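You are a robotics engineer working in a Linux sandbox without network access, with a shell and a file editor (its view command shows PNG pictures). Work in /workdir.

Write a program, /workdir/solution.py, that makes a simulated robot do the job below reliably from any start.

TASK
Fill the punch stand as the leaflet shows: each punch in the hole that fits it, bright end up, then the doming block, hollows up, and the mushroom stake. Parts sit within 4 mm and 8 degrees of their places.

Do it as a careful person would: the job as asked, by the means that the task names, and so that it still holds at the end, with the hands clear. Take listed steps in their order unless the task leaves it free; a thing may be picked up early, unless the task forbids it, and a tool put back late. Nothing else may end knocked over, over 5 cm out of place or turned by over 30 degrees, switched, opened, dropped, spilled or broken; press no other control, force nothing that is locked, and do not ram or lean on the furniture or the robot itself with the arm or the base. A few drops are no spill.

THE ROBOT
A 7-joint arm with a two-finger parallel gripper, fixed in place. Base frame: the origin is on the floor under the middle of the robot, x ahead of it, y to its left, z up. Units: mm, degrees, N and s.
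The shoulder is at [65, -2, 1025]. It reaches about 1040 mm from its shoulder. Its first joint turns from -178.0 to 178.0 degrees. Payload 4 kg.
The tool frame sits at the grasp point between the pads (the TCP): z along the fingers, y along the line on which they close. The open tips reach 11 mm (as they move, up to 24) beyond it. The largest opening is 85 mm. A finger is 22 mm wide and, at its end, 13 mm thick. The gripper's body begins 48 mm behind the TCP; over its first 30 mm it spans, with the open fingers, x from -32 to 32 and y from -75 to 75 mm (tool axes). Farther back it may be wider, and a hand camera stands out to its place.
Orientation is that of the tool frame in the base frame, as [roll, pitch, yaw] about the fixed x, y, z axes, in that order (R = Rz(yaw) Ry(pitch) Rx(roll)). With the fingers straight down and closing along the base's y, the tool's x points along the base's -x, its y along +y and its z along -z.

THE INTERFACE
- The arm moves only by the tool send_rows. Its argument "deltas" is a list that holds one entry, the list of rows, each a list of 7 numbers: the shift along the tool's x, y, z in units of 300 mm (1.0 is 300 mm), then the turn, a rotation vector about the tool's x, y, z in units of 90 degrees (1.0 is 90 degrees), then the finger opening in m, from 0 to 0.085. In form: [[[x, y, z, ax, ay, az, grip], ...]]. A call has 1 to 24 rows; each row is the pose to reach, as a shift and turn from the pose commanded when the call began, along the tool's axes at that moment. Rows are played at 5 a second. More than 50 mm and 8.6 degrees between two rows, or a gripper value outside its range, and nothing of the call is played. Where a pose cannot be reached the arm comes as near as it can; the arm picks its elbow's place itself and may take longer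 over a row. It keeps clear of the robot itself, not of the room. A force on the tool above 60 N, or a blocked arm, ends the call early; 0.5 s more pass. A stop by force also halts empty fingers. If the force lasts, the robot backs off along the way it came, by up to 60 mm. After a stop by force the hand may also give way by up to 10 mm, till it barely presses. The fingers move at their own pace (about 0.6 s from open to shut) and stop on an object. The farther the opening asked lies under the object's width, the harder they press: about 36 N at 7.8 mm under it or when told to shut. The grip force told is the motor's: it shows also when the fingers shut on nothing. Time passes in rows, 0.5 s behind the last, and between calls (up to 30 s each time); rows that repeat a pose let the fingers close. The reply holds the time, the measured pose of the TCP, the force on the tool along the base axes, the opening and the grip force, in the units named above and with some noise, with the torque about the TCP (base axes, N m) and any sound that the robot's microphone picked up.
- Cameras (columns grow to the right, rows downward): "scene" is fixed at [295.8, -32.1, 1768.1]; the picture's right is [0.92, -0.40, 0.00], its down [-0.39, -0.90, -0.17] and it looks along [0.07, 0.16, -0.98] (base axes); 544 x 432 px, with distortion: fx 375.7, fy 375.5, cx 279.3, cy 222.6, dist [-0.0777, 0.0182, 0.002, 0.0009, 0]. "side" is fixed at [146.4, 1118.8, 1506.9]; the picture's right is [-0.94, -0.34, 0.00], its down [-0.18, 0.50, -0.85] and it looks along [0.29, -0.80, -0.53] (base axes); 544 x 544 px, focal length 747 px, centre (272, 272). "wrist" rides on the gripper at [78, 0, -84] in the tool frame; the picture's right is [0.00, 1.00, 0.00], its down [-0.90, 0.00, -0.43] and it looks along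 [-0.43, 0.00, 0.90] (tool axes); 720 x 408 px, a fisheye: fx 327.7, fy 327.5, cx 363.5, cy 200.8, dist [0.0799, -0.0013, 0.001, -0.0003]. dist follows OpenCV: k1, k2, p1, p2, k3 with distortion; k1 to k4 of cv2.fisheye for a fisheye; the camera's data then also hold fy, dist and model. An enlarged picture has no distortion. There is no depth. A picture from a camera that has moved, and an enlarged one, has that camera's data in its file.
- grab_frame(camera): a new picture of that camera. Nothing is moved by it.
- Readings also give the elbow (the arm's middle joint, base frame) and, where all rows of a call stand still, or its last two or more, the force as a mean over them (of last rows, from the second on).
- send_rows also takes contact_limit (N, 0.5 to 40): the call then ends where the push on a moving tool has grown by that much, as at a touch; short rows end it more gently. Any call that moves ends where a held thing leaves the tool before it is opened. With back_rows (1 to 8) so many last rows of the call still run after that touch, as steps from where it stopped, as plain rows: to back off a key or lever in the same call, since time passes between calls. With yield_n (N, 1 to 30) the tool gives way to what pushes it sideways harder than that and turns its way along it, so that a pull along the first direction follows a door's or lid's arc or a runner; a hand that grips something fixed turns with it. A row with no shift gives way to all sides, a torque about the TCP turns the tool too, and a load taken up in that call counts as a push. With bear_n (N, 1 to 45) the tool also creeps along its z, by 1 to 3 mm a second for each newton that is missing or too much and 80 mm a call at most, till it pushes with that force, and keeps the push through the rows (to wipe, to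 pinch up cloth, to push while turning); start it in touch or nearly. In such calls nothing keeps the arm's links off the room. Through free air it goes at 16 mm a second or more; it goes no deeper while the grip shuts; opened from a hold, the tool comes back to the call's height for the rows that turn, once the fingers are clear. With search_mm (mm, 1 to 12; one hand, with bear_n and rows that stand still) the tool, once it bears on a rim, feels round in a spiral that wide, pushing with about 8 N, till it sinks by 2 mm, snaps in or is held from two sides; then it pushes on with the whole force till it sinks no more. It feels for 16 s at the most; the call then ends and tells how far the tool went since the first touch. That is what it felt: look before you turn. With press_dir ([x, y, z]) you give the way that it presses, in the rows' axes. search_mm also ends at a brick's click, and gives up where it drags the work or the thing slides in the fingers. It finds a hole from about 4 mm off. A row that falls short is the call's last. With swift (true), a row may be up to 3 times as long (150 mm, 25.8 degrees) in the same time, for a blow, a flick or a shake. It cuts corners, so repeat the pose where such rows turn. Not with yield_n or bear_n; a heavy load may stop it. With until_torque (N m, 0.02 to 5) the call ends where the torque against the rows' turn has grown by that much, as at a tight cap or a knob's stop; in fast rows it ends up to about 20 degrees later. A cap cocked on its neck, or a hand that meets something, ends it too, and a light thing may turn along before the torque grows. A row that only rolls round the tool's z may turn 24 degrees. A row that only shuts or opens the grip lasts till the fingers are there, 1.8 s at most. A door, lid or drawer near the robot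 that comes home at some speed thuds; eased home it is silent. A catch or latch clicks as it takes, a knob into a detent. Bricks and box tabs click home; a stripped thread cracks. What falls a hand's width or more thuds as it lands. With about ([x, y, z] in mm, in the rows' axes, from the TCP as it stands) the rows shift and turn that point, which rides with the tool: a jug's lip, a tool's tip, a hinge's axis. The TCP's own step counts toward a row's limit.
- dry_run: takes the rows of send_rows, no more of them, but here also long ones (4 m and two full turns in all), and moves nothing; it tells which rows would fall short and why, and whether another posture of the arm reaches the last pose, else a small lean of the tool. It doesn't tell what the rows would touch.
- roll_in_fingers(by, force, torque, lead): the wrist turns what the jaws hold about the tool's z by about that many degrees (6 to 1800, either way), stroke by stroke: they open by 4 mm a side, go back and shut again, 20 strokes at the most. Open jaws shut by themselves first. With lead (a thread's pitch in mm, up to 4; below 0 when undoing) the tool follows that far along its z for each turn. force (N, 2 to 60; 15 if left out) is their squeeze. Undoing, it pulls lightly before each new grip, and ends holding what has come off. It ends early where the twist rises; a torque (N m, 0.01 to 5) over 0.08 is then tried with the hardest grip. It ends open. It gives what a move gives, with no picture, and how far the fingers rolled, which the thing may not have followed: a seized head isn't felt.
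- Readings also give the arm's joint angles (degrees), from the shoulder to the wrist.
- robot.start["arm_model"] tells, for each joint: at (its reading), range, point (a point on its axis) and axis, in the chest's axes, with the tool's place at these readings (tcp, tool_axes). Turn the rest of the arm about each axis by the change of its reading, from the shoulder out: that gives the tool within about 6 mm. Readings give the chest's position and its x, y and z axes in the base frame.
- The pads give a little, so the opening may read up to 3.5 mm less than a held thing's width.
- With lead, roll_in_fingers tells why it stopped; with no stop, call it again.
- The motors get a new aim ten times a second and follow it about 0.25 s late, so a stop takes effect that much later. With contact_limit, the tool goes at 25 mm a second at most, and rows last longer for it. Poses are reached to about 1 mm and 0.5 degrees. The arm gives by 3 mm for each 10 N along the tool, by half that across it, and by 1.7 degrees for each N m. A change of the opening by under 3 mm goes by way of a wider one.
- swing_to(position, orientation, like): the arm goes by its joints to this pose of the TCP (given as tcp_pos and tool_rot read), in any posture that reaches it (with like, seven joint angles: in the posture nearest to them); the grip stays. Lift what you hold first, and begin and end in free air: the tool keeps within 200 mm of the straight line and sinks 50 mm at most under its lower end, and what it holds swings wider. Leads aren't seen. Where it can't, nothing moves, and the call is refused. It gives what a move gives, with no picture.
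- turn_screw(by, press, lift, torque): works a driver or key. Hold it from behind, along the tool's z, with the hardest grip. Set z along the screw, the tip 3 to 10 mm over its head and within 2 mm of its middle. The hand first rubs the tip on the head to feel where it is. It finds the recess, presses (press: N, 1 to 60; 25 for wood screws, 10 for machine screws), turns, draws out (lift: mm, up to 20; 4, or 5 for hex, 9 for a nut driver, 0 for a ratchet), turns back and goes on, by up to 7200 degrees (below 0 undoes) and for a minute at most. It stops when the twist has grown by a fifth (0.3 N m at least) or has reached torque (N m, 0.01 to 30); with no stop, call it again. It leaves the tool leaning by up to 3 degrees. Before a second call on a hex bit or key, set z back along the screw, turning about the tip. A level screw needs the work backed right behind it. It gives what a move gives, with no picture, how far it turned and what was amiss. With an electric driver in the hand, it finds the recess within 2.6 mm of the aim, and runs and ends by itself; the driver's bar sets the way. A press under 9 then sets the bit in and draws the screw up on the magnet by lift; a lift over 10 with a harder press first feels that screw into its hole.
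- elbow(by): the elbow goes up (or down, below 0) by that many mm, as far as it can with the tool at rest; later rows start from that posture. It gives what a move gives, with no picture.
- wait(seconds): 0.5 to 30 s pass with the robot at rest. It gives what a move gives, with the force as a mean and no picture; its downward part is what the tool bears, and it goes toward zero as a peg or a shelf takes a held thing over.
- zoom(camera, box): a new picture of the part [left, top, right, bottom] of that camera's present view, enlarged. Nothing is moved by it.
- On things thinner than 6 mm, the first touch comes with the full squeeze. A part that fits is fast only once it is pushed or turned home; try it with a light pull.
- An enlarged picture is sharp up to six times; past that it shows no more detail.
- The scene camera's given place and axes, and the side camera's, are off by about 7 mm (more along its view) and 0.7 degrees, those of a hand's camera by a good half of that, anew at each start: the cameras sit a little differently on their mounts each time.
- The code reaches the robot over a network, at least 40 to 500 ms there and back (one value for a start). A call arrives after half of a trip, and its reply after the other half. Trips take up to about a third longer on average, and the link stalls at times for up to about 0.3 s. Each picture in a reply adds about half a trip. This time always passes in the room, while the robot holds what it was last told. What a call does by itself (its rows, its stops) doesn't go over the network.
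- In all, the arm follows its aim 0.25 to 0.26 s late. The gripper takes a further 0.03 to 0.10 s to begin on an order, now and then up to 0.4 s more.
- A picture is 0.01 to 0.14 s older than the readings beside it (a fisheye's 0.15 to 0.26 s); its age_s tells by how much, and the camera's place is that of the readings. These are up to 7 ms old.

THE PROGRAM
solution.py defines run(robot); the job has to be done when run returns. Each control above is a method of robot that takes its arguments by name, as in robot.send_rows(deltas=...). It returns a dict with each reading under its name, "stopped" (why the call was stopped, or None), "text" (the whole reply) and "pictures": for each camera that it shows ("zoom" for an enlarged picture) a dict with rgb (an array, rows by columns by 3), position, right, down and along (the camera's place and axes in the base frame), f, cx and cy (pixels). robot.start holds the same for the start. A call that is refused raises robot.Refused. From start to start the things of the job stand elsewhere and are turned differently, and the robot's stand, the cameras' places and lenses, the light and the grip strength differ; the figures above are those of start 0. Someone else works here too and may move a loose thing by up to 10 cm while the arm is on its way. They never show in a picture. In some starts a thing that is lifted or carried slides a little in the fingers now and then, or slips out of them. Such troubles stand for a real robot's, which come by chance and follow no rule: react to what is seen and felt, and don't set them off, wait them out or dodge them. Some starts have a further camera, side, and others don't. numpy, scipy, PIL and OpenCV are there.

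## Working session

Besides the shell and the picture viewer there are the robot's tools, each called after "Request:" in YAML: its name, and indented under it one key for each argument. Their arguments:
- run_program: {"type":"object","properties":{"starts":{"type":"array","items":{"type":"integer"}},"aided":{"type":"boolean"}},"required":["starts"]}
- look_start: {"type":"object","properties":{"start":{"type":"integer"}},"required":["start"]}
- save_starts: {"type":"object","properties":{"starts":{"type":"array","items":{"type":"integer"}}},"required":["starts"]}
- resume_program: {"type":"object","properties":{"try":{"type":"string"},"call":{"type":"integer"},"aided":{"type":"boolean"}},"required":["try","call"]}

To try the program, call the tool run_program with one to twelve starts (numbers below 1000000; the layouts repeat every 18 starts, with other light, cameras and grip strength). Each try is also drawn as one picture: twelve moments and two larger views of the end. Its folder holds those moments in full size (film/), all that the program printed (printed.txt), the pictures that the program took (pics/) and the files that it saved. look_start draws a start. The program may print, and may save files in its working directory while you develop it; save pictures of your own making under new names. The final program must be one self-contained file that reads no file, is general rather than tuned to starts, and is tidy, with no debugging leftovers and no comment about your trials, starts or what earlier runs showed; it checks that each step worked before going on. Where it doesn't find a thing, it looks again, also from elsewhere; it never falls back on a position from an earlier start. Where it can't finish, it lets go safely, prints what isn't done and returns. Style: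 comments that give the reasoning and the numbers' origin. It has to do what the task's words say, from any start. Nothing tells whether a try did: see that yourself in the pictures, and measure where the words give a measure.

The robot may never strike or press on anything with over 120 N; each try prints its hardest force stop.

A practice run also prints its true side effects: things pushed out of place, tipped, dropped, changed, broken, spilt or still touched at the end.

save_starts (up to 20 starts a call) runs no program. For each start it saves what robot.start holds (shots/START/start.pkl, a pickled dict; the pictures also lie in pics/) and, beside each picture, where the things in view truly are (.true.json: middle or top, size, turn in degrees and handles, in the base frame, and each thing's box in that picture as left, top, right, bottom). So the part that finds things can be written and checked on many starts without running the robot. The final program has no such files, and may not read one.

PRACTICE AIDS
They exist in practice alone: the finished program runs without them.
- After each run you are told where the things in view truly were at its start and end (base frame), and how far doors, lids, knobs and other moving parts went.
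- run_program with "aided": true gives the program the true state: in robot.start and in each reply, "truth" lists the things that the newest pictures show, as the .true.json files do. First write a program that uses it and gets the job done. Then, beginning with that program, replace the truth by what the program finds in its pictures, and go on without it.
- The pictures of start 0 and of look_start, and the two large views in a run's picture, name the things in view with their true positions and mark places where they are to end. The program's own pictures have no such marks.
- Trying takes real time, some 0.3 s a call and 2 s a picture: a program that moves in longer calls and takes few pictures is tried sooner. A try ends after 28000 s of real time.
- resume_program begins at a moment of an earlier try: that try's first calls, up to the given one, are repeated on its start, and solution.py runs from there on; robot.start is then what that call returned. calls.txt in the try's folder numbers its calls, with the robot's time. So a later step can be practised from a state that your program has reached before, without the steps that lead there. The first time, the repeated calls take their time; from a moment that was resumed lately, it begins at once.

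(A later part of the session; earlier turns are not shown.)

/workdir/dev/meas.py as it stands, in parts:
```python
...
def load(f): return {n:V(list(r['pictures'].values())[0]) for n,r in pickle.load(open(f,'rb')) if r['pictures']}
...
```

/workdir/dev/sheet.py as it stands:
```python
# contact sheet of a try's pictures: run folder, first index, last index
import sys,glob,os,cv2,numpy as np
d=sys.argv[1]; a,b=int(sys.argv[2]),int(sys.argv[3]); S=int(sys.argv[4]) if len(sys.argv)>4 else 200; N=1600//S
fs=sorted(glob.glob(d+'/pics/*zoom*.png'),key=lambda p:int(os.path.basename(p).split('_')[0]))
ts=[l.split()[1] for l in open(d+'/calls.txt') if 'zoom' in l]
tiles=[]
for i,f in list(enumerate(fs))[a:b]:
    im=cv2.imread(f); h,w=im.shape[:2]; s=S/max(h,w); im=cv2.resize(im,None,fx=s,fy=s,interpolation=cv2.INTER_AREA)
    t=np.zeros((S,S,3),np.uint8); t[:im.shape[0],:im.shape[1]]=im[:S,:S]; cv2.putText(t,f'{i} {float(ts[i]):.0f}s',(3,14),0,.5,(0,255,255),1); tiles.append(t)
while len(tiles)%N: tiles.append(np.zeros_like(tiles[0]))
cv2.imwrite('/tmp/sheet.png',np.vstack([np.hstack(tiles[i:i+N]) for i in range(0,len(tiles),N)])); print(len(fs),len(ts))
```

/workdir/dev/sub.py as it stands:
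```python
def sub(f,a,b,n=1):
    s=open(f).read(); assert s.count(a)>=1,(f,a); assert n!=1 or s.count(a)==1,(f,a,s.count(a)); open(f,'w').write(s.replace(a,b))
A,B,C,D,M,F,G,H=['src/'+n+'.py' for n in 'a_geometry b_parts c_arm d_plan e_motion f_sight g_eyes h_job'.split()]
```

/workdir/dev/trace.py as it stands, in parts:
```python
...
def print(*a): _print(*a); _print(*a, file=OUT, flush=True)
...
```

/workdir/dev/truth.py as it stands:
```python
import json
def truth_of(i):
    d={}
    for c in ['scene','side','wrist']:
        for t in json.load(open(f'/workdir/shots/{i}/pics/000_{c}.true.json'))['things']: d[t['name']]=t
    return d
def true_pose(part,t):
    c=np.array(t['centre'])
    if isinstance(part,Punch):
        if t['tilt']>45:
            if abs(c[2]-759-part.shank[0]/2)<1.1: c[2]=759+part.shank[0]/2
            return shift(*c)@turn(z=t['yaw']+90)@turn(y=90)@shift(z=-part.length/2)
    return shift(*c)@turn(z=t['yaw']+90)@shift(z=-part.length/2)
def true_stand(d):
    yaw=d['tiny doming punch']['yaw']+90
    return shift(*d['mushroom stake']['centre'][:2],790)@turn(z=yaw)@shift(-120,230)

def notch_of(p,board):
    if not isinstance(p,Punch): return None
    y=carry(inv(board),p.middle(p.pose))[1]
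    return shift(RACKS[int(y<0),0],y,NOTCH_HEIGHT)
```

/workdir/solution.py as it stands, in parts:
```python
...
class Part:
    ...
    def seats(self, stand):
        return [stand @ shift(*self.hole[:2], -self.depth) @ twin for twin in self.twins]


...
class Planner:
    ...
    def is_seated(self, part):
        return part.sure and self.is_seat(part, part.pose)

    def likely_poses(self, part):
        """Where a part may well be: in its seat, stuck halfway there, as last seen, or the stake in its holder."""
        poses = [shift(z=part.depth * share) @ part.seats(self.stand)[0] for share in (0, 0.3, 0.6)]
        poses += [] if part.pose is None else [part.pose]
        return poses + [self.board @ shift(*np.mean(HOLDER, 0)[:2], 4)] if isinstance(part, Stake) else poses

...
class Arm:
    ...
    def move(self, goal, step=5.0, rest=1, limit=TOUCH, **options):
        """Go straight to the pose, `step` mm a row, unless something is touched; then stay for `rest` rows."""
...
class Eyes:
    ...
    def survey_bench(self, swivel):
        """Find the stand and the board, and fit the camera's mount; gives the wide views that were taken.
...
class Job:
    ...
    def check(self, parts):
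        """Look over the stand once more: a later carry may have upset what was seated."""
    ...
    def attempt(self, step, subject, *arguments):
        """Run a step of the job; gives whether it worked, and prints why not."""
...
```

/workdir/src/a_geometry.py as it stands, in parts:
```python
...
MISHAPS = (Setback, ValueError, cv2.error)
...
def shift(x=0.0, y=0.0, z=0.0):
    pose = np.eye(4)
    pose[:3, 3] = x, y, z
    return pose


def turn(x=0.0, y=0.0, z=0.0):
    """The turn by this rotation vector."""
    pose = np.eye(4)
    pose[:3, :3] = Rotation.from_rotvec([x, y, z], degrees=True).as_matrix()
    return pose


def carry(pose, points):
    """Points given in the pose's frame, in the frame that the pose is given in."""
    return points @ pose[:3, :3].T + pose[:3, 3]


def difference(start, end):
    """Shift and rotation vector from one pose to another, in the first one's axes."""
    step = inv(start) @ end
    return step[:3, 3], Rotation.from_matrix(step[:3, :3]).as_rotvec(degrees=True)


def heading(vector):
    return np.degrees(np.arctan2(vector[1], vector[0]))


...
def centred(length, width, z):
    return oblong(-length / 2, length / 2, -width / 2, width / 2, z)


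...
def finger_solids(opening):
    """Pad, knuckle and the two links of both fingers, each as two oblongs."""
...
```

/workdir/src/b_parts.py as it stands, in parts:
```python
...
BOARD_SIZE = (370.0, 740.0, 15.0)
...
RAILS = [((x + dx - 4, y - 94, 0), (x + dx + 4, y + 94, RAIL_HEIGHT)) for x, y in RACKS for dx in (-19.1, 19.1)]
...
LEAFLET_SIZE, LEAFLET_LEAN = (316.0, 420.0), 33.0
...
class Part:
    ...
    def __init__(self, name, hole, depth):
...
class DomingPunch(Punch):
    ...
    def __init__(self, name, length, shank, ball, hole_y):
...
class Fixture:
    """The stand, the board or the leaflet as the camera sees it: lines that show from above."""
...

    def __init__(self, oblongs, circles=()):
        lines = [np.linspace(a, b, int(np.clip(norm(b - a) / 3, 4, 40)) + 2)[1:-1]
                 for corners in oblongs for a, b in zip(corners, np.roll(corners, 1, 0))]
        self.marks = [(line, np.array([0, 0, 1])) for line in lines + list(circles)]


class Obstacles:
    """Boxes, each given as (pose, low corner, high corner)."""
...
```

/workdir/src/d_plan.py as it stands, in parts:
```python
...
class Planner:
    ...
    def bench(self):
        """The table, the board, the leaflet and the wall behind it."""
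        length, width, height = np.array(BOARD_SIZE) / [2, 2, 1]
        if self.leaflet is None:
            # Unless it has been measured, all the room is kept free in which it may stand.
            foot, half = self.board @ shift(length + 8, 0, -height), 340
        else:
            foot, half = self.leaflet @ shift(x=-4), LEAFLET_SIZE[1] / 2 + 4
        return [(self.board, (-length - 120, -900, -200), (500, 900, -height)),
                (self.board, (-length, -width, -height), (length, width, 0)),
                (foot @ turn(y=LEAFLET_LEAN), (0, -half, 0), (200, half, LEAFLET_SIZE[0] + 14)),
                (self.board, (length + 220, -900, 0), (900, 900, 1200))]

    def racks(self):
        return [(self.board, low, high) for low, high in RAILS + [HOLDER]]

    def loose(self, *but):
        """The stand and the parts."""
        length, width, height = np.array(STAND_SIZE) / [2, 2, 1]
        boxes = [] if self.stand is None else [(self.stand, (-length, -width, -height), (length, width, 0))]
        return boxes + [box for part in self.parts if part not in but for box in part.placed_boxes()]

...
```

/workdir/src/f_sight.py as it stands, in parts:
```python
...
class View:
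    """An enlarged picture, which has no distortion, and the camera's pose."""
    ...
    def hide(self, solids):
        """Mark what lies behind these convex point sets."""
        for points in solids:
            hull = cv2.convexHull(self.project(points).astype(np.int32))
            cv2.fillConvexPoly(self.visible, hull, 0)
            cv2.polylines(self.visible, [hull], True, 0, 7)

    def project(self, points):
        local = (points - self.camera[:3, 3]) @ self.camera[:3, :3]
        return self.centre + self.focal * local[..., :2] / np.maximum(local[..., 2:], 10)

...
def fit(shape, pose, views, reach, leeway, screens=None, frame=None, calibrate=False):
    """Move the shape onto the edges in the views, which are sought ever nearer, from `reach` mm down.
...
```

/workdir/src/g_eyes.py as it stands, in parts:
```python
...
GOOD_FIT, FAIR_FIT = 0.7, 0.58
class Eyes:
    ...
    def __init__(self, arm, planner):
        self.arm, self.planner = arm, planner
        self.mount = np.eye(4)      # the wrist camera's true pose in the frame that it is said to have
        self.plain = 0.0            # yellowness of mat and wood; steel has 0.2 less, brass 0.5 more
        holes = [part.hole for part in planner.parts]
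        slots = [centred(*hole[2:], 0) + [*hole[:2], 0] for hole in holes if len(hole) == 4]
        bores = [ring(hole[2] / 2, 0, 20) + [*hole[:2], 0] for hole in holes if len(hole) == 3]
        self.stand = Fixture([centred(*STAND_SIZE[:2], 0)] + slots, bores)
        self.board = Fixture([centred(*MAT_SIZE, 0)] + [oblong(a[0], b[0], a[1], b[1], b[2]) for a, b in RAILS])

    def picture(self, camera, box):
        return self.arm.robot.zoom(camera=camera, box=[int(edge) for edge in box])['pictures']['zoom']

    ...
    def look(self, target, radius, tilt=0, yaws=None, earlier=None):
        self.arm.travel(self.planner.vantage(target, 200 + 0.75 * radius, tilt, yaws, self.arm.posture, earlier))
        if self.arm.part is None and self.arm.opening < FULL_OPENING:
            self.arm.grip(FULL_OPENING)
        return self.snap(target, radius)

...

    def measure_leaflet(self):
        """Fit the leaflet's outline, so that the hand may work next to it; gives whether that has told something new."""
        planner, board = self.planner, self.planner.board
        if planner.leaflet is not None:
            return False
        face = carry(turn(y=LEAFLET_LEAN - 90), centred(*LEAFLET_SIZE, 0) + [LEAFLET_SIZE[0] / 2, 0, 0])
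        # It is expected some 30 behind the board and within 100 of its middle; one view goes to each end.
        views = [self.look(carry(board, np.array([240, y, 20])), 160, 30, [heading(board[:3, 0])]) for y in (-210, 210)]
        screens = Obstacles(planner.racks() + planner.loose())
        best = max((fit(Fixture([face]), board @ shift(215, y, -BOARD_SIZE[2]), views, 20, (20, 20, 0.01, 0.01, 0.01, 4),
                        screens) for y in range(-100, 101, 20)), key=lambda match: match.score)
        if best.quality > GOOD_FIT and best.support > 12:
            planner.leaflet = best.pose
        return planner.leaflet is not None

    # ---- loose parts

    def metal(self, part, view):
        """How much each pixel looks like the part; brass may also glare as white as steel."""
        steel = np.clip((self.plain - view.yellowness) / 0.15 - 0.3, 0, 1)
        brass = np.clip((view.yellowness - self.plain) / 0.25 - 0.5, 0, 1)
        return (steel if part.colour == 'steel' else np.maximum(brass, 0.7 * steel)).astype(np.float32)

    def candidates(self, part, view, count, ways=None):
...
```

View /tmp/l.png

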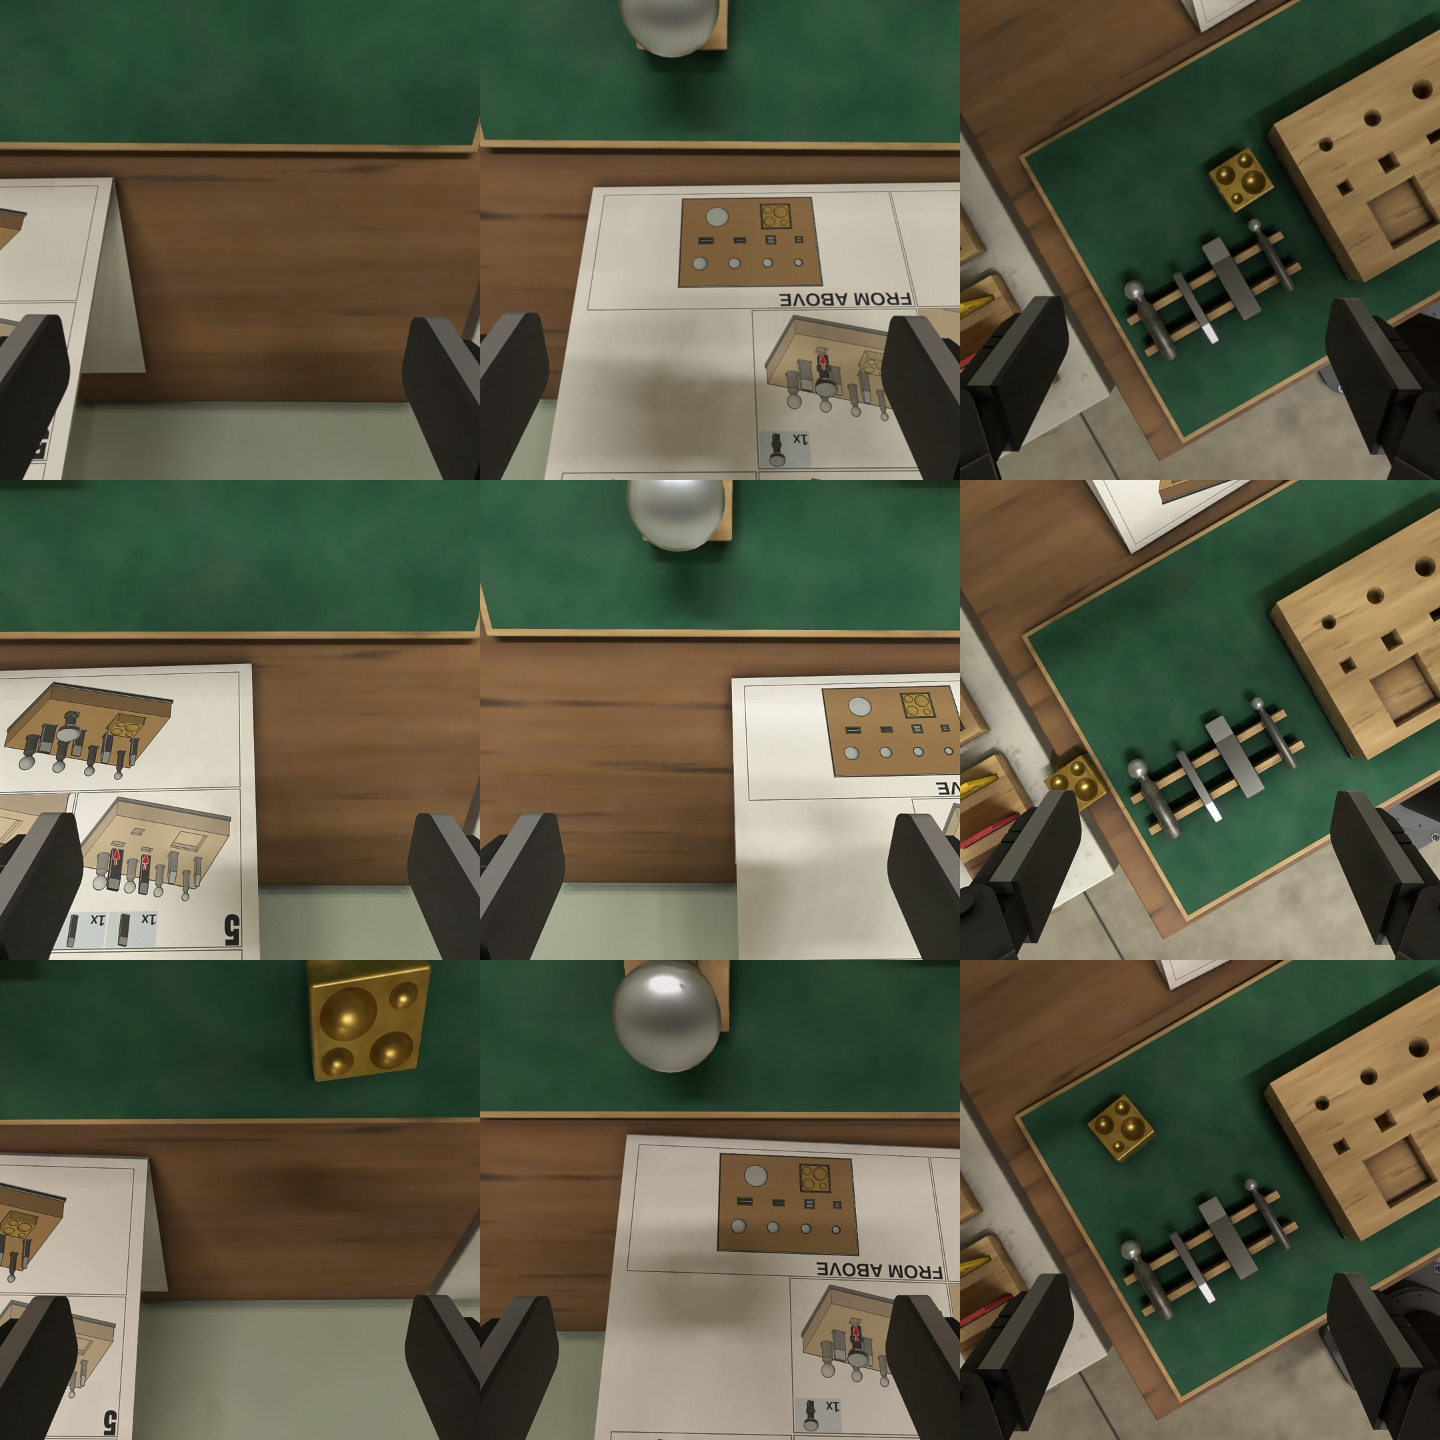

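```bash
cd /workdir && cat dev/s1.py | head -30; cat > dev/l1.py <<'E'
import pickle,glob,sys
exec(''.join(open(f).read() for f in sorted(glob.glob('src/*.py'))))
np.set_printoptions(precision=1,suppress=True)
tiles=[]
for s in (15,13,8):
    L=pickle.load(open(f'runs/018_start{s}/log.pkl','rb'))
    vs=[]
    for e in L[-2:]:
        p=dict(e['pic']); p['rgb']=cv2.imdecode(p['png'],1); v=View(p,e['mount']); v.hide(carry(e['tool'],np.vstack(x)) for x in finger_solids(e['width'])); vs.append(v); v.rgb=p['rgb']
    t=[x for e in L for x in (e['truth'] or []) if x['name']=='leaflet'][-1]; print({k:t[k] for k in t if k!='box'})
    board=L[-1]['board']
    for W in (420,416,412):
        face = carry(turn(y=LEAFLET_LEAN - 90), centred(316,W, 0) + [316 / 2, 0, 0])
        F=Fixture([], [np.linspace(a,b,100) for a,b in zip(face,np.roll(face,1,0))])
        ms=sorted((fit(F, board @ shift(215, y, -BOARD_SIZE[2]), vs, 20, (20, 20, 0.01, 0.01, 0.01, 4)) for y in range(-100,101,20)),key=lambda m:-m.score)
        m=ms[0]; print(s,W,carry(inv(m.pose), np.array(t['centre'])),[(round(m.score), round(float(m.quality), 2), round(m.support)) for m in ms[:6]], difference(board,m.pose))
        if W==420:
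          for v in vs:
            im=v.rgb[:,:,::-1].copy()
            for l,_ in F.marks:
                for q in v.project(carry(m.pose,l)): cv2.circle(im,(int(q[0]),int(q[1])),1,(0,0,255),-1)
            tiles.append(cv2.resize(im,(520,520)))
cv2.imwrite('/tmp/l.png',np.vstack([np.hstack(tiles[0::2]),np.hstack(tiles[1::2])]))
E
export OMP_NUM_THREADS=1 OPENBLAS_NUM_THREADS=1; python3 dev/l1.py
```

```text
# replay the survey of a try from its pictures
import sys,glob,os,json,pickle,time
exec(''.join(open(f).read() for f in sorted(glob.glob('src/*.py'))))
np.set_printoptions(precision=1,suppress=True,linewidth=190)
def replay(d):
    n=int(d.split('start')[1]); st=pickle.load(open(f'shots/{n%18}/start.pkl','rb'))
    class Rb: start=st
    job=Job(Rb); fs=sorted(glob.glob(d+'/pics/*zoom*.png'),key=lambda p:int(os.path.basename(p).split('_')[0]))
    def pic():
        f=fs.pop(0); p=json.load(open(f[:-3]+'json')); p['rgb']=cv2.imread(f)[:,:,::-1].copy(); return p
    def look(target,radius,*a,**k):
        v=View(pic(),job.eyes.mount); tool=v.told@inv(CAMERA); v.hide(carry(tool,np.vstack(s)) for s in finger_solids(85)); v.target,v.radius=target,radius; return v
    job.eyes.picture=lambda *a: pic(); job.eyes.look=look
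    job.wide=job.eyes.survey_bench(0); job.fs=fs
    return job
if __name__=='__main__':
  for d in sys.argv[1:]:
    job=replay(d); P=job.planner; print(d,'stand',P.stand[:3,3],*difference(np.eye(4),job.eyes.mount))
    for x,y in RACKS[::-1]:
        t=carry(P.board,np.array([x,y,20])); vs=[job.eyes.look(t,120) for _ in (0,1)]
        for p in job.parts[:8]:
            ms=sorted(job.eyes.sightings(p,vs),key=lambda m:-m.score); seen=[]
            for m in ms:
                c=carry(inv(P.board),p.middle(m.pose))
                if any(norm(c-s)<6 for s in seen): continue
                seen.append(c); u=p.upright(m.pose)
                print('  ',int(y),p.name[:8],round(m.score),round(m.quality,2),round(m.support),c,'ax',(P.board[:3,:3].T@u[:3,2]).round(2),'up',u[2,:2].round(2))
{'name': 'leaflet', 'centre': [810.0, 15.0, 863.0], 'size': [420.0, 193.0, 265.0], 'yaw': -89.0, 'tilt': 0, 'foot_top_z': [730.0, 995.0]}
15 420 [ 94.    3.6 133.3] [(48, 0.74, 44), (47, 0.73, 43), (29, 0.6, 27), (26, 0.58, 27), (15, 0.51, 25), (-19, 0.24, 9)] (array([213.8, -93.7, -15. ]), array([ 0. , -0. ,  1.1]))
15 416 [ 94.    1.6 133.3] [(49, 0.74, 44), (48, 0.74, 43), (30, 0.61, 28), (25, 0.57, 25), (15, 0.51, 24), (-20, 0.23, 8)] (array([213.7, -91.7, -15. ]), array([ 0. , -0. ,  1.1]))
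15 412 [ 94.   -0.4 133.3] [(49, 0.74, 44), (48, 0.74, 43), (29, 0.61, 29), (27, 0.59, 28), (16, 0.51, 25), (-19, 0.24, 8)] (array([213.7, -89.7, -15. ]), array([ 0. , -0. ,  1.1]))
{'name': 'leaflet', 'centre': [760.0, 212.0, 863.0], 'size': [420.0, 193.0, 265.0], 'yaw': -88.0, 'tilt': 0, 'foot_top_z': [730.0, 995.0]}
13 420 [ 93.4   0.2 133.1] [(85, 0.99, 40), (85, 0.99, 40), (78, 0.94, 39), (28, 0.59, 40), (25, 0.57, 40), (22, 0.55, 39)] (array([214.7,   5.6, -15. ]), array([-0. , -0. ,  1.6]))
13 416 [ 93.4  -1.8 133.1] [(85, 0.99, 39), (85, 0.99, 39), (78, 0.95, 39), (28, 0.6, 40), (22, 0.55, 39), (22, 0.55, 39)] (array([214.7,   7.6, -15. ]), array([-0. , -0. ,  1.6]))
13 412 [ 93.4  -3.8 133.1] [(85, 0.99, 38), (85, 0.99, 38), (79, 0.95, 40), (30, 0.61, 41), (23, 0.56, 39), (22, 0.56, 39)] (array([214.6,   9.6, -15. ]), array([-0. , -0. ,  1.6]))
{'name': 'leaflet', 'centre': [961.0, 33.0, 863.0], 'size': [420.0, 193.0, 265.0], 'yaw': -93.0, 'tilt': 0, 'foot_top_z': [730.0, 995.0]}
8 420 [ 91.9   2.  134.1] [(76, 0.94, 49), (76, 0.94, 49), (75, 0.93, 48), (27, 0.65, 15), (15, 0.51, 27), (10, 0.47, 27)] (array([216.8, -66. , -15. ]), array([ 0. , -0. , -3.6]))
8 416 [ 91.9  -0.  134.1] [(77, 0.95, 49), (77, 0.95, 49), (77, 0.95, 49), (27, 0.65, 15), (22, 0.55, 32), (-2, 0.39, 6)] (array([216.9, -64. , -15. ]), array([ 0. , -0. , -3.6]))
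8 412 [ 92.   -2.  134.1] [(76, 0.95, 49), (76, 0.95, 49), (69, 0.89, 49), (28, 0.66, 15), (24, 0.57, 33), (9, 0.46, 25)] (array([217., -62., -15.]), array([ 0. , -0. , -3.6]))
```

View /tmp/l.png

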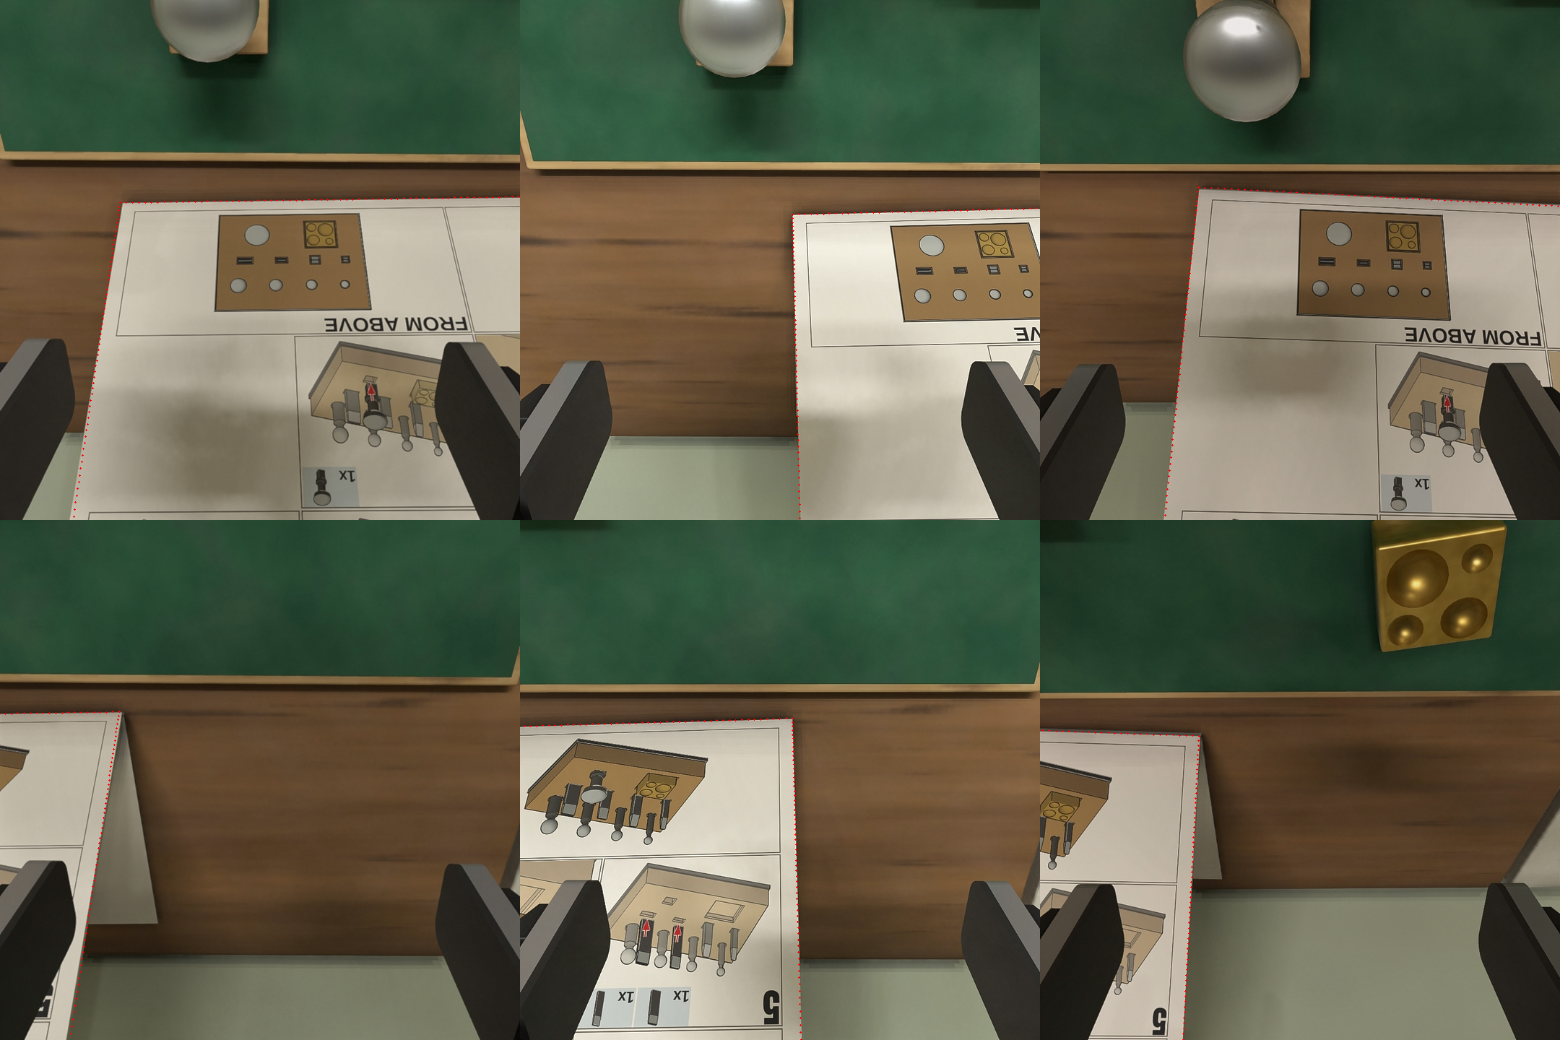

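```bash
cd /workdir && python3 - <<'E'
exec(open('dev/sub.py').read())
s=open(G).read()
a=s.index("    def measure_leaflet(self):"); b=s.index("    # ---- loose parts")
s=s[:a]+'''    def measure_leaflet(self):
        """Fit the leaflet's outline once, so that the hand may work next to it; gives whether that is done now."""
        planner, board = self.planner, self.planner.board
        if planner.leaflet is not None:
            return False
        # It is expected some 30 behind the board and within 100 of its middle; one view goes to each end.
        ends = carry(board, np.array([[240, -210, 20], [240, 210, 20]]))
        guesses = [board @ shift(215, y, -BOARD_SIZE[2]) for y in range(-100, 101, 20)]
        screens = Obstacles(planner.racks() + planner.loose())
        with suppress(*MISHAPS):
            views = [self.look(end, 160, 30, [heading(board[:3, 0])]) for end in ends]
            fits = [fit(self.leaflet, guess, views, 20, (20, 20, 0.01, 0.01, 0.01, 4), screens) for guess in guesses]
            best = max(fits, key=lambda match: match.score)
            if best.quality > GOOD_FIT and best.support > 20:
                planner.leaflet = best.pose
        return planner.leaflet is not None

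'''+s[b:]
open(G,'w').write(s)
sub(G,'''for a, b in RAILS])
''','''for a, b in RAILS])
        face = carry(turn(y=LEAFLET_LEAN - 90) @ shift(LEAFLET_SIZE[0] / 2), centred(*LEAFLET_SIZE, 0))
        self.leaflet = Fixture([], [np.linspace(a, b, 100) for a, b in zip(face, np.roll(face, 1, 0))])
''')
sub(B,"def __init__(self, oblongs, circles=()):","def __init__(self, oblongs, others=()):")
sub(B,"lines + list(circles)","lines + list(others)")
sub(D,'''            foot, half = self.leaflet @ shift(x=-4), LEAFLET_SIZE[1] / 2 + 4
''','''            # Its ends are measured to about 4.
            foot, half = self.leaflet @ shift(x=-5), LEAFLET_SIZE[1] / 2 + 5
''')
E
awk 'length>120{print FILENAME": "FNR}' src/*.py; ls shots | tr '\n' ' '; ls runs/017_start828319
```

```text
0 1 10 1011 11 12 13 14 15 16 17 18 2 21 3 32 39 4 5 5004 6 7 8 9 calls.txt
film
film.png
pics
printed.txt
solution.py
```

Request:
save_starts:
  starts: [828319]

```text
shots/828319: start.pkl, pics/000_scene.true.json, pics/000_wrist.true.json, pics/000_side.true.json
```

```bash
cd /workdir && export OMP_NUM_THREADS=1 OPENBLAS_NUM_THREADS=1 && python3 - <<'E'
import pickle,glob,json,numpy as np
st=pickle.load(open('shots/828319/start.pkl','rb'))
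def plain(x):
    if isinstance(x,np.ndarray): return x.tolist()
    if isinstance(x,dict): return {k:plain(v) for k,v in x.items()}
    if isinstance(x,(list,tuple)): return [plain(v) for v in x]
    if isinstance(x,np.generic): return x.item()
    return x
small={k:plain(v) for k,v in st.items() if k not in('pictures','text','truth')}
pics={c:{k:plain(v) for k,v in p.items() if k in('f','cx','cy')}|{'shape':p['rgb'].shape} for c,p in st['pictures'].items()}
shim=f'''
START={small!r}
PICS={pics!r}
def _run(robot):
    now=robot.start
    start=dict(START,pictures={{c:dict(p,rgb=np.zeros(p['shape'],np.uint8)) for c,p in PICS.items()}})
    class Rb:
        Refused=robot.Refused
        def __getattr__(self,n): return getattr(robot,n)
    rb=Rb(); rb.start=start
    job=Job(rb); job.arm.reading=now; arm=job.arm
    arm.opening=max(now['gripper_width'],54); arm.move(shift(z=100)@arm.pose)
    job.eyes.survey_bench(0)
    for p in job.parts[:9]: p.pose,p.sure=p.seats(job.planner.stand)[0],True
    stake=job.parts[9]; stake.pose=job.planner.likely_poses(stake)[-1]
    job.attempt(job.seat,stake); job.check(job.parts)
    print([p.name for p in job.parts if not job.planner.is_seated(p)])
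'''
open('dev/shim828319.py','w').write(shim)
E
cat src/*.py dev/trace.py dev/shim828319.py > solution.py; python3 -c "import solution"; tail -3 runs/017_start828319/calls.txt
```

```text
854 1944.8 s swing_to
855 1946.0 s wait
856 1946.3 s zoom
```

Request:
resume_program:
  try: "017_start828319"
  call: 525
  aided: true

```text
start 828319: the program ran to its end; ended at 1797 s after 261 calls; force stops 0; side effects: none; picture: runs/020_start828319/film.png
truly, at the start (base frame, mm): medium doming punch middle [407.0, 528.0, 767.0], turned -90.0 degrees; narrow liner middle [394.0, 481.0, 763.0], turned 90.0 degrees; broad planisher middle [402.0, 433.0, 763.0], turned -90.0 degrees; tiny doming punch middle [403.0, 384.0, 764.0], turned -90.0 degrees; wide liner middle [402.0, 19.0, 765.0], turned -90.0 degrees; big doming punch middle [389.0, -31.0, 769.0], turned 90.0 degrees; slim planisher middle [400.0, -77.0, 762.0], turned -90.0 degrees; small doming punch middle [389.0, -126.0, 765.0], turned 90.0 degrees; doming block middle [459.0, 599.0, 743.0], turned 5.0 degrees; mushroom stake middle [547.0, -28.0, 791.0], turned -90.0 degrees; punch stand middle [427.0, 202.0, 767.0], turned -90.0 degrees; green work board middle [452.0, 202.0, 749.0], turned -90.0 degrees; leaflet middle [760.0, 212.0, 863.0], turned -88.0 degrees
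truly, at the end (base frame, mm): medium doming punch middle [474.0, 178.0, 810.0], turned 1.0 degrees; narrow liner middle [428.0, 293.0, 806.0], turned -90.0 degrees; broad planisher middle [428.0, 127.0, 809.0], turned -90.0 degrees; tiny doming punch middle [474.0, 287.0, 806.0], turned -119.0 degrees; wide liner middle [428.0, 243.0, 809.0], turned -90.0 degrees; big doming punch middle [474.0, 118.0, 813.0], turned -21.0 degrees; slim planisher middle [427.0, 187.0, 806.0], turned -90.0 degrees; small doming punch middle [474.0, 234.0, 808.0], turned 17.0 degrees; doming block middle [470.0, 538.0, 758.0], turned -27.0 degrees; mushroom stake middle [452.0, -28.0, 787.0], turned -97.0 degrees; punch stand middle [427.0, 202.0, 767.0], turned -90.0 degrees; green work board middle [452.0, 202.0, 749.0], turned -90.0 degrees; blue name plate middle [417.0, 705.0, 766.0], turned -90.0 degrees; red name plate middle [465.0, 705.0, 766.0], turned -90.0 degrees; plate block middle [465.0, 705.0, 740.0], turned -90.0 degrees; yellow name plate middle [513.0, 705.0, 766.0], turned -90.0 degrees
mushroom stake: it slipped out of the fingers
mushroom stake: it cannot be found
['doming block', 'mushroom stake']
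```

```bash
cd /workdir && cp bak/final_c.py solution.py; cp -r runs/020_start828319 keep/; cut -c1-260 runs/020_start828319/trace.txt | head -90
```

```text
1197.9 bench [427.2 202.8 789.7] mount [0.7 3.2 3.6] [-0.2 -0.2  0.3] q [0.89, 0.49, 0.27, 0.32, 0.85, 0.84, 0.76, 0.86, 0.97, 0.97] board [ 25.3   0.  -45. ] [-0.  -0.   0.2]
1208.2 recognise #7 [548.1 -26.9 769.7] 8 fits 0 s
          mushroom sta [(108, 0.86, 96), (108, 0.86, 96)] at [546.1 -28.1 790.4] board [  92.9 -231.2   45.8] axis [ 0. -0.  1.] sure True err [ 0.1  0.9 -0.6] tilt 0 yaw -91.0
1208.2 PLAN mushroom stake seat (270, 0, False) tip [ 0. 62.] cost 0.0 short 0.0 [ -1.  33.   4.  91.  -2.  56. -84.] [  26.   18.    2.  118.   -1.   44. -114.] 0 s
1214.4   confirm #9 ok 0.95 66 [-0.1  0.4 -1. ] [-0.8 -0.4 -0. ] err [ 0.1  0.9 -0.6] tilt 0 yaw -91.0
1223.4   ! Slip send_rows it slipped out of the fingers since 1221.1 [549.6, -27.9, 878.3] [ -0.  34.   5.  92.  -3.  54. -83.] [] 
mushroom stake: it slipped out of the fingers
1240.0 recognise #10 [549.7 -27.4 769.7] 36 fits 3 s
          mushroom sta [(-21, 0.31, 38), (-22, 0.31, 36)] NOT FOUND
1251.6 recognise #12 [552.7 113.1 769.7] 154 fits 6 s
          mushroom sta [(-9, 0.35, 32), (-10, 0.35, 31)] NOT FOUND
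1298.6 recognise #16 [723.1 -16.3 769.7] 66 fits 3 s
          mushroom sta [(-1, 0.4, 41), (-2, 0.39, 42)] NOT FOUND
1314.3 recognise #18 [363.3 -67.4 769.7] 90 fits 4 s
          mushroom sta [(-11, 0.36, 41), (-11, 0.36, 41)] NOT FOUND
1333.9 recognise #20 [ 553.8 -246.9  769.7] 50 fits 3 s
          mushroom sta [(-47, 0.25, 33), (-48, 0.24, 32)] NOT FOUND
1357.8 recognise #22 [362.7 112.6 769.7] 80 fits 4 s
          mushroom sta [(-16, 0.29, 15), (-17, 0.28, 15)] NOT FOUND
1374.3 recognise #24 [ 723.7 -196.3  769.7] 92 fits 5 s
          mushroom sta [(-49, 0.24, 22), (-50, 0.22, 12)] NOT FOUND
1388.9 recognise #26 [ 363.8 -247.4  769.7] 98 fits 5 s
          mushroom sta [(-32, 0.16, 4), (-32, 0.16, 4)] NOT FOUND
1409.1 recognise #28 [552.2 293.1 769.7] 124 fits 6 s
          mushroom sta [(11, 0.43, 68), (9, 0.43, 68)] NOT FOUND
1435.9 recognise #30 [213.1 -17.9 769.7] 78 fits 4 s
          mushroom sta [(-49, 0.19, 11), (-54, 0.14, 12)] NOT FOUND
1455.3 recognise #32 [362.2 292.6 769.7] 40 fits 4 s
          mushroom sta [(24, 0.55, 41), (24, 0.54, 41)] NOT FOUND
1490.6 recognise #34 [ 213.7 -197.9  769.7] 68 fits 4 s
          mushroom sta [(-41, 0.19, 10), (-45, 0.18, 10)] NOT FOUND
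1512.8 recognise #36 [721.8 423.7 769.7] 84 fits 4 s
          mushroom sta [(2, 0.41, 18), (2, 0.41, 18)] NOT FOUND
1527.1 recognise #38 [551.6 473.1 769.7] 72 fits 4 s
          mushroom sta [(16, 0.45, 66), (16, 0.45, 66)] NOT FOUND
1549.1 recognise #40 [361.6 472.6 769.7] 32 fits 3 s
          mushroom sta [(5, 0.42, 35), (2, 0.41, 36)] NOT FOUND
1581.0 recognise #42 [211.8 422.1 769.7] 70 fits 5 s
          mushroom sta [(-41, 0.23, 28), (-41, 0.22, 19)] NOT FOUND
1600.8 recognise #44 [721.2 603.7 769.7] 52 fits 3 s
          mushroom sta [(-15, 0.24, 10), (-17, 0.21, 5)] NOT FOUND
1626.1 recognise #46 [551.1 653.1 769.7] 92 fits 4 s
          mushroom sta [(-14, 0.32, 28), (-15, 0.32, 28)] NOT FOUND
1645.0 recognise #48 [361.1 652.6 769.7] 84 fits 4 s
          mushroom sta [(-7, 0.38, 58), (-10, 0.37, 54)] NOT FOUND
1658.2 recognise #50 [211.2 602.1 769.7] 42 fits 3 s
          mushroom sta [(-26, 0.21, 10), (-27, 0.22, 12)] NOT FOUND
mushroom stake: it cannot be found
1675.6 recognise #52 [427.1 202.8 814.7] 408 fits 13 s
          tiny doming  [(54, 0.9, 42), (54, 0.9, 42)] at [475.  288.  806.4] board [22.9 85.1 61.6] axis [ 0. -0.  1.] sure True err [1.  1.  0.4] tilt 0 yaw -119.0
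          small doming [(61, 0.91, 38), (61, 0.91, 38)] at [474.5 234.3 807.7] board [22.2 31.4 63. ] axis [ 0. -0.  1.] sure True err [ 0.5  0.3 -0.3] tilt 0 yaw 17.0
          medium domin [(71, 0.9, 42), (71, 0.9, 42)] at [474.2 178.  809.7] board [ 21.7 -24.9  65. ] axis [ 0. -0.  1.] sure True err [ 0.2 -0.  -0.3] tilt 0 yaw 1.0
          big doming p [(87, 0.9, 62), (87, 0.9, 62)] at [474.4 117.8 812.4] board [ 21.7 -85.   67.8] axis [ 0. -0.  1.] sure True err [ 0.4 -0.2 -0.6] tilt 0 yaw -21.0
          narrow liner [(39, 0.71, 40), (39, 0.71, 40)] at [428.9 293.3 806.2] board [-23.3  90.6  61.5] axis [0. 0. 1.] sure True err [0.9 0.3 0.2] tilt 0 yaw -90.0
          wide liner [(55, 0.81, 30), (55, 0.81, 30)] at [428.8 243.1 808.6] board [-23.5  40.3  63.8] axis [-0.  0.  1.] sure True err [ 0.8  0.1 -0.4] tilt 0 yaw -90.0
          slim planish [(64, 0.92, 34), (64, 0.92, 34)] at [427.8 187.5 806.6] board [-24.7 -15.2  61.9] axis [0. 0. 1.] sure True err [0.8 0.5 0.6] tilt 0 yaw -90.0
          broad planis [(88, 0.88, 58), (88, 0.88, 58)] at [428.6 126.5 808.4] board [-24.1 -76.3  63.7] axis [0. 0. 1.] sure True err [ 0.6 -0.5 -0.6] tilt 0 yaw -90.0
          doming block [(10, 0.55, 17), (10, 0.55, 17)] NOT FOUND
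1706.7 recognise #54 [377.4 255.  769.7] 20 fits 7 s
          doming block [(18, 0.44, 49), (18, 0.44, 49)] NOT FOUND
          mushroom sta [(-61, 0.16, 13), (-61, 0.16, 13)] NOT FOUND
1741.4 recognise #56 [362.7 112.6 769.7] 98 fits 8 s
          doming block [(-14, 0.36, 28), (-18, 0.35, 27)] NOT FOUND
          mushroom sta [(-20, 0.26, 12), (-20, 0.26, 13)] NOT FOUND
1760.7 recognise #58 [552.2 293.1 769.7] 298 fits 13 s
          doming block [(8, 0.43, 56), (8, 0.43, 56)] NOT FOUND
          mushroom sta [(10, 0.43, 69), (7, 0.42, 65)] NOT FOUND
1787.5 recognise #60 [361.6 472.6 769.7] 204 fits 9 s
          doming block [(121, 0.82, 106), (121, 0.82, 106)] at [470.1 538.6 757.9] board [ 18.7 335.7  13.1] axis [-0. -0. -1.] sure True err [ 0.1  0.6 -0.1] tilt 180 yaw -27.0
          mushroom sta [(-2, 0.39, 33), (-2, 0.39, 34)] NOT FOUND
['doming block', 'mushroom stake']
FINAL tiny doming punch [-0.3 -1.1 -0.2] tilt 0 yaw -29
FINAL small doming punch [-0.3 -0.8  0.3] tilt 0 yaw 107
FINAL medium doming punch [-0.3  0.3  0.3] tilt 0 yaw 91
FINAL big doming punch [-0.3  0.6  0.3] tilt 0 yaw 69
FINAL narrow liner [ 0.8 -0.1 -0.3] tilt 0 yaw 0
FINAL wide liner [0.8 0.5 0.3] tilt 0 yaw 0
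FINAL slim planisher [-0.1 -1.2 -0.2] tilt 0 yaw 0
FINAL broad planisher [ 0.9 -0.5  0.3] tilt 0 yaw 0
FINAL doming block [ 92.6 283.  -34.5] tilt 180 yaw 63
FINAL mushroom stake [  74.7 -175.5  -18.9] tilt 180 yaw -7
1787.5 end, cpu 139
```

View /workdir/runs/020_start828319/film.png

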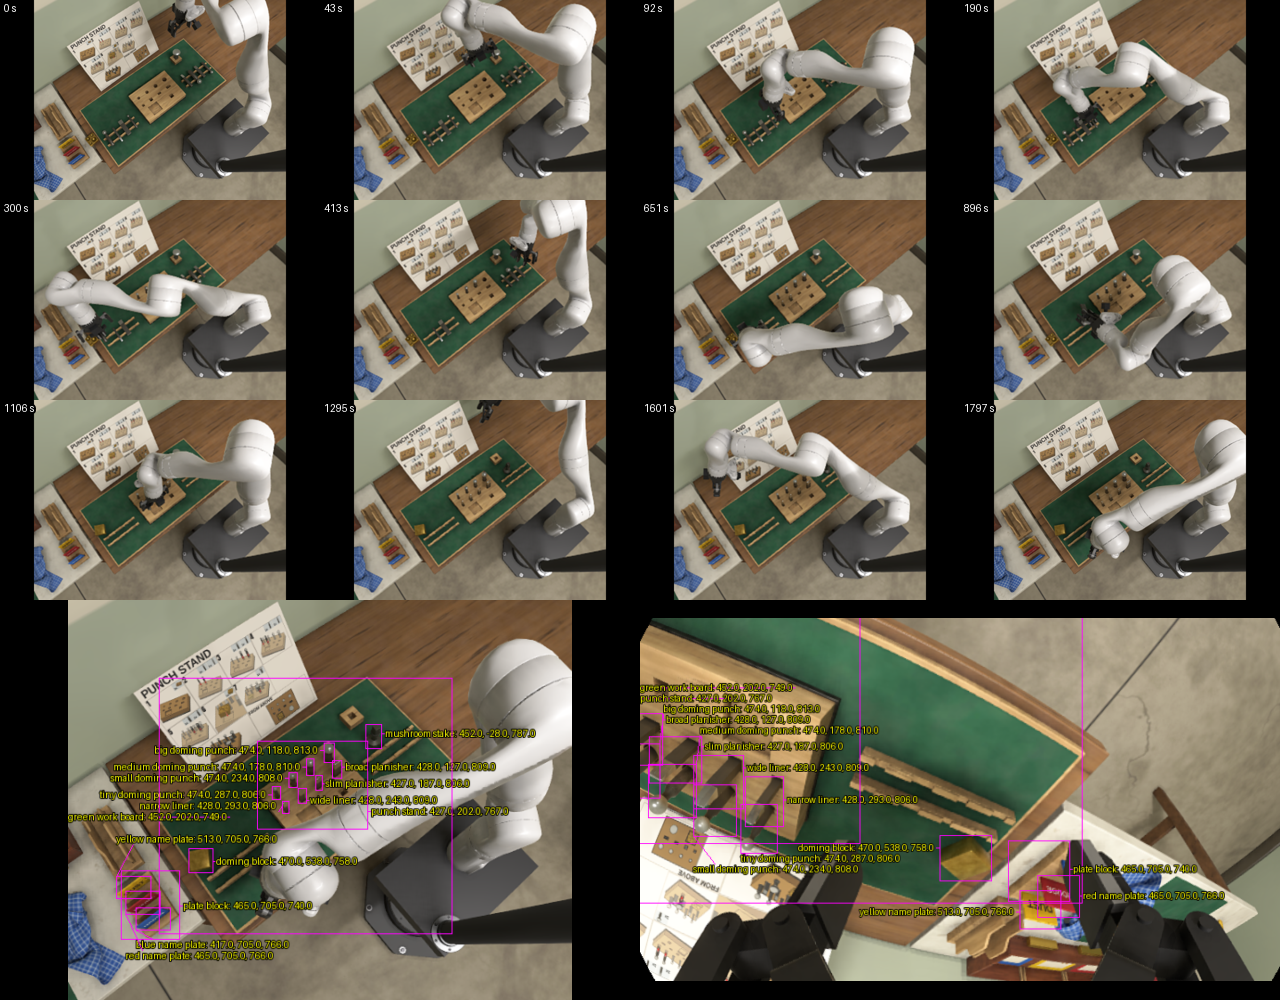

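```bash
cd /workdir && grep -H "slipped" runs/*/printed.txt | sed 's/printed.txt://; s/: it slipped.*//' | awk -F/ '{a[$2]=a[$2]" | "$3} END{for(k in a) print k a[k]}' | sort; ls runs | wc -l; grep -h "! Slip" runs/*/trace.txt | awk '{print $4}' | sort | uniq -c; python3 dev/sheet.py runs/020_start828319 0 200 | tail -1; cat dev/k7.py; cat dev/p0.py
```

```text
006_start0 | SETBACK it slipped out of the fingers | SETBACK it slipped out of the fingers | SETBACK it slipped out of the fingers | SETBACK it slipped out of the fingers
006_start8 | SETBACK it slipped out of the fingers | SETBACK it slipped out of the fingers
007_start0 |    SETBACK it slipped out of the fingers 407.5 [448.0, 286.3, 809.9] stopped in row 2: the held thing left the tool; the commanded pose is now the measured one
008_start18 |  554.8   ! Slip swing_to it slipped out of the fingers since 552.5 [582.0, 310.9, 920.9] [  58.   62.   -2.   70.   69.   89. -143.] [  57.   62.   -3.   70.   70.   90. -143.] [581.9893468951964, 310.4524791022184, 920.3872537765927] | wide liner
010_start46 |  904.9   ! Slip send_rows it slipped out of the fingers since 902.1 [446.5, 547.9, 798.2] [55. 63.  2. 48. -3. 69. 82.] []  | doming block
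010_start50 |  687.8   ! Slip swing_to it slipped out of the fingers since 685.6 [585.2, -115.6, 903.3] [-4. 41.  9. 74. -1. 70. 78.] [-4. 41.  9. 74. -0. 70. 78.] [587.459844644977, -112.46936146899753, 903.8545111771941] | slim planisher
011_start57 | slim planisher | doming block
011_start62 | broad planisher
012_start57 | broad planisher
012_start71 | medium doming punch | narrow liner
013_start31419 | doming block
013_start69333 | broad planisher | doming block
014_start138968 | narrow liner | doming block | doming block
015_start584455 | big doming punch | wide liner
017_start706109 | wide liner | doming block
017_start717234 | medium doming punch | broad planisher
017_start728343 | tiny doming punch
017_start817214 | narrow liner
017_start828319 | broad planisher | doming block | mushroom stake
020_start828319 | mushroom stake
63
      1 send_rows
      6 swing_to
63 131
# parts at random places on the mat / table: does planning get them seated?
import pickle,time,sys
for f in 'a_geometry b_parts c_arm d_plan'.split(): exec(open(f'src/{f}.py').read())
exec(open('dev/truth.py').read())
np.set_printoptions(precision=0,suppress=True,linewidth=170)
for seed in range(int(sys.argv[1]),int(sys.argv[2])):
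    R=np.random.default_rng(seed); i=int(R.integers(18)); k=int(R.integers(10))
    st=pickle.load(open(f'shots/{i}/start.pkl','rb')); K=Kinematics(st); d=truth_of(i)
    parts=parts_in_order(); P=Planner(K,parts); P.stand=true_stand(d); P.board=P.stand@shift(25,0,-45)
    for p in parts: p.pose=true_pose(p,d[p.name]); p.notch=notch_of(p,P.board); p.sure=True
    for p in parts[:k]: p.pose=p.seats(P.stand)[0]
    p=parts[k]; home=p.middle(p.pose); things=Obstacles(P.racks()+P.loose(p))
    while True:
        xy=home[:2]+R.uniform(-110,110,2); b=carry(inv(P.board),np.r_[xy,0])
        ly=p.lying[0] if R.random()<.8 or k==8 else p.lying[R.integers(min(2,len(p.lying)))]
        if p.is_round: ly=turn(y=90-np.degrees(np.arctan((p.width-p.shank[0])/2/(p.length-p.width/2))))
        pose=shift(*xy,0)@turn(z=R.uniform(0,360))@ly@shift(z=-p.length/2)
        pose=shift(z=P.board[2,3]-carry(pose,np.vstack(p.solids))[:,2].min())@pose
        if abs(b[0])<170 and abs(b[1])<355 and things.distance(carry(pose,p.points))>0.5: break
    def noisy(p,pose): return p.upright(pose@shift(z=p.length/2)@shift(*R.normal(0,.6,3))@turn(*R.normal(0,.6,3))@shift(z=-p.length/2))
    p.pose=noisy(p,pose); now=np.array(st['joint angles']); out=[]; t=time.time()
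    for n in range(6):
        try: leg=P.plan(p,now)
        except Setback as e: out.append('FAIL '+str([o.name[:6] for o in P.blockers(p)])); break
        out.append(('seat' if leg.seated else 'rest')+'%.1f'%leg.grasp.cost)
        if leg.seated: break
        p.pose=noisy(p,leg.goal)
    print(seed,'L',i,p.name[:8],b[:2],'hd',round(heading(P.board[:3,:3].T@pose[:3,2])),'gap %.0f'%things.distance(carry(pose,p.points)),*out,'%.0fs'%(time.time()-t),flush=True)
import pickle,time,sys,json,glob
for f in sorted(glob.glob('src/[a-h]_*.py')): exec(compile(open(f).read(),f,'exec'))
exec(open('dev/truth.py').read())
sys.path.insert(0,'dev'); from mont import mont
np.set_printoptions(precision=1,suppress=True,linewidth=170)
class FA: pass
def load(run): return pickle.load(open(f'runs/{run}/log.pkl','rb'))
def view_of(e):
    p=dict(e['pic']); p['rgb']=cv2.imdecode(p['png'],1); v=View(p,e['mount'])
    v.hide(carry(e['tool'],np.vstack(s)) for s in finger_solids(e['width']))
    v.target,v.radius=e['target'],e['radius']
    return v
def state(e,start=0):
    st=pickle.load(open(f'shots/{start%18}/start.pkl','rb'))
    parts=parts_in_order(); P=Planner(Kinematics(st),parts); P.stand,P.board=e['stand'],e['board']
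    for p,a,b,c in zip(parts,e['poses'],e['sure'],e['notches']): p.pose,p.sure,p.notch=a,b,c
    arm=FA(); arm.pose=e['tool']; arm.width=e['width']; arm.posture=e['posture']; arm.part=None
    if e['k']!='': arm.part=parts[e['k']]; arm.grasp=Grasp(*e['grasp'])
    E=Eyes(arm,P); E.mount,E.plain=e['mount'],e['plain']
    return parts,P,E
def draw(v,items,reach=0.55):
    im=np.ascontiguousarray(v.image[...,::-1].clip(0,255).astype(np.uint8))
    for shape,pose,*b in items:
        local,_,off,s=v.measure(shape,pose,reach,b[0] if b else None)
        for p,x in zip(v.project(carry(v.camera,local)),s):
            cv2.circle(im,(int(p[0]*16),int(p[1]*16)),24,(0,int(255*x),int(255*(1-x))),-1,cv2.LINE_AA,4)
    return im
```

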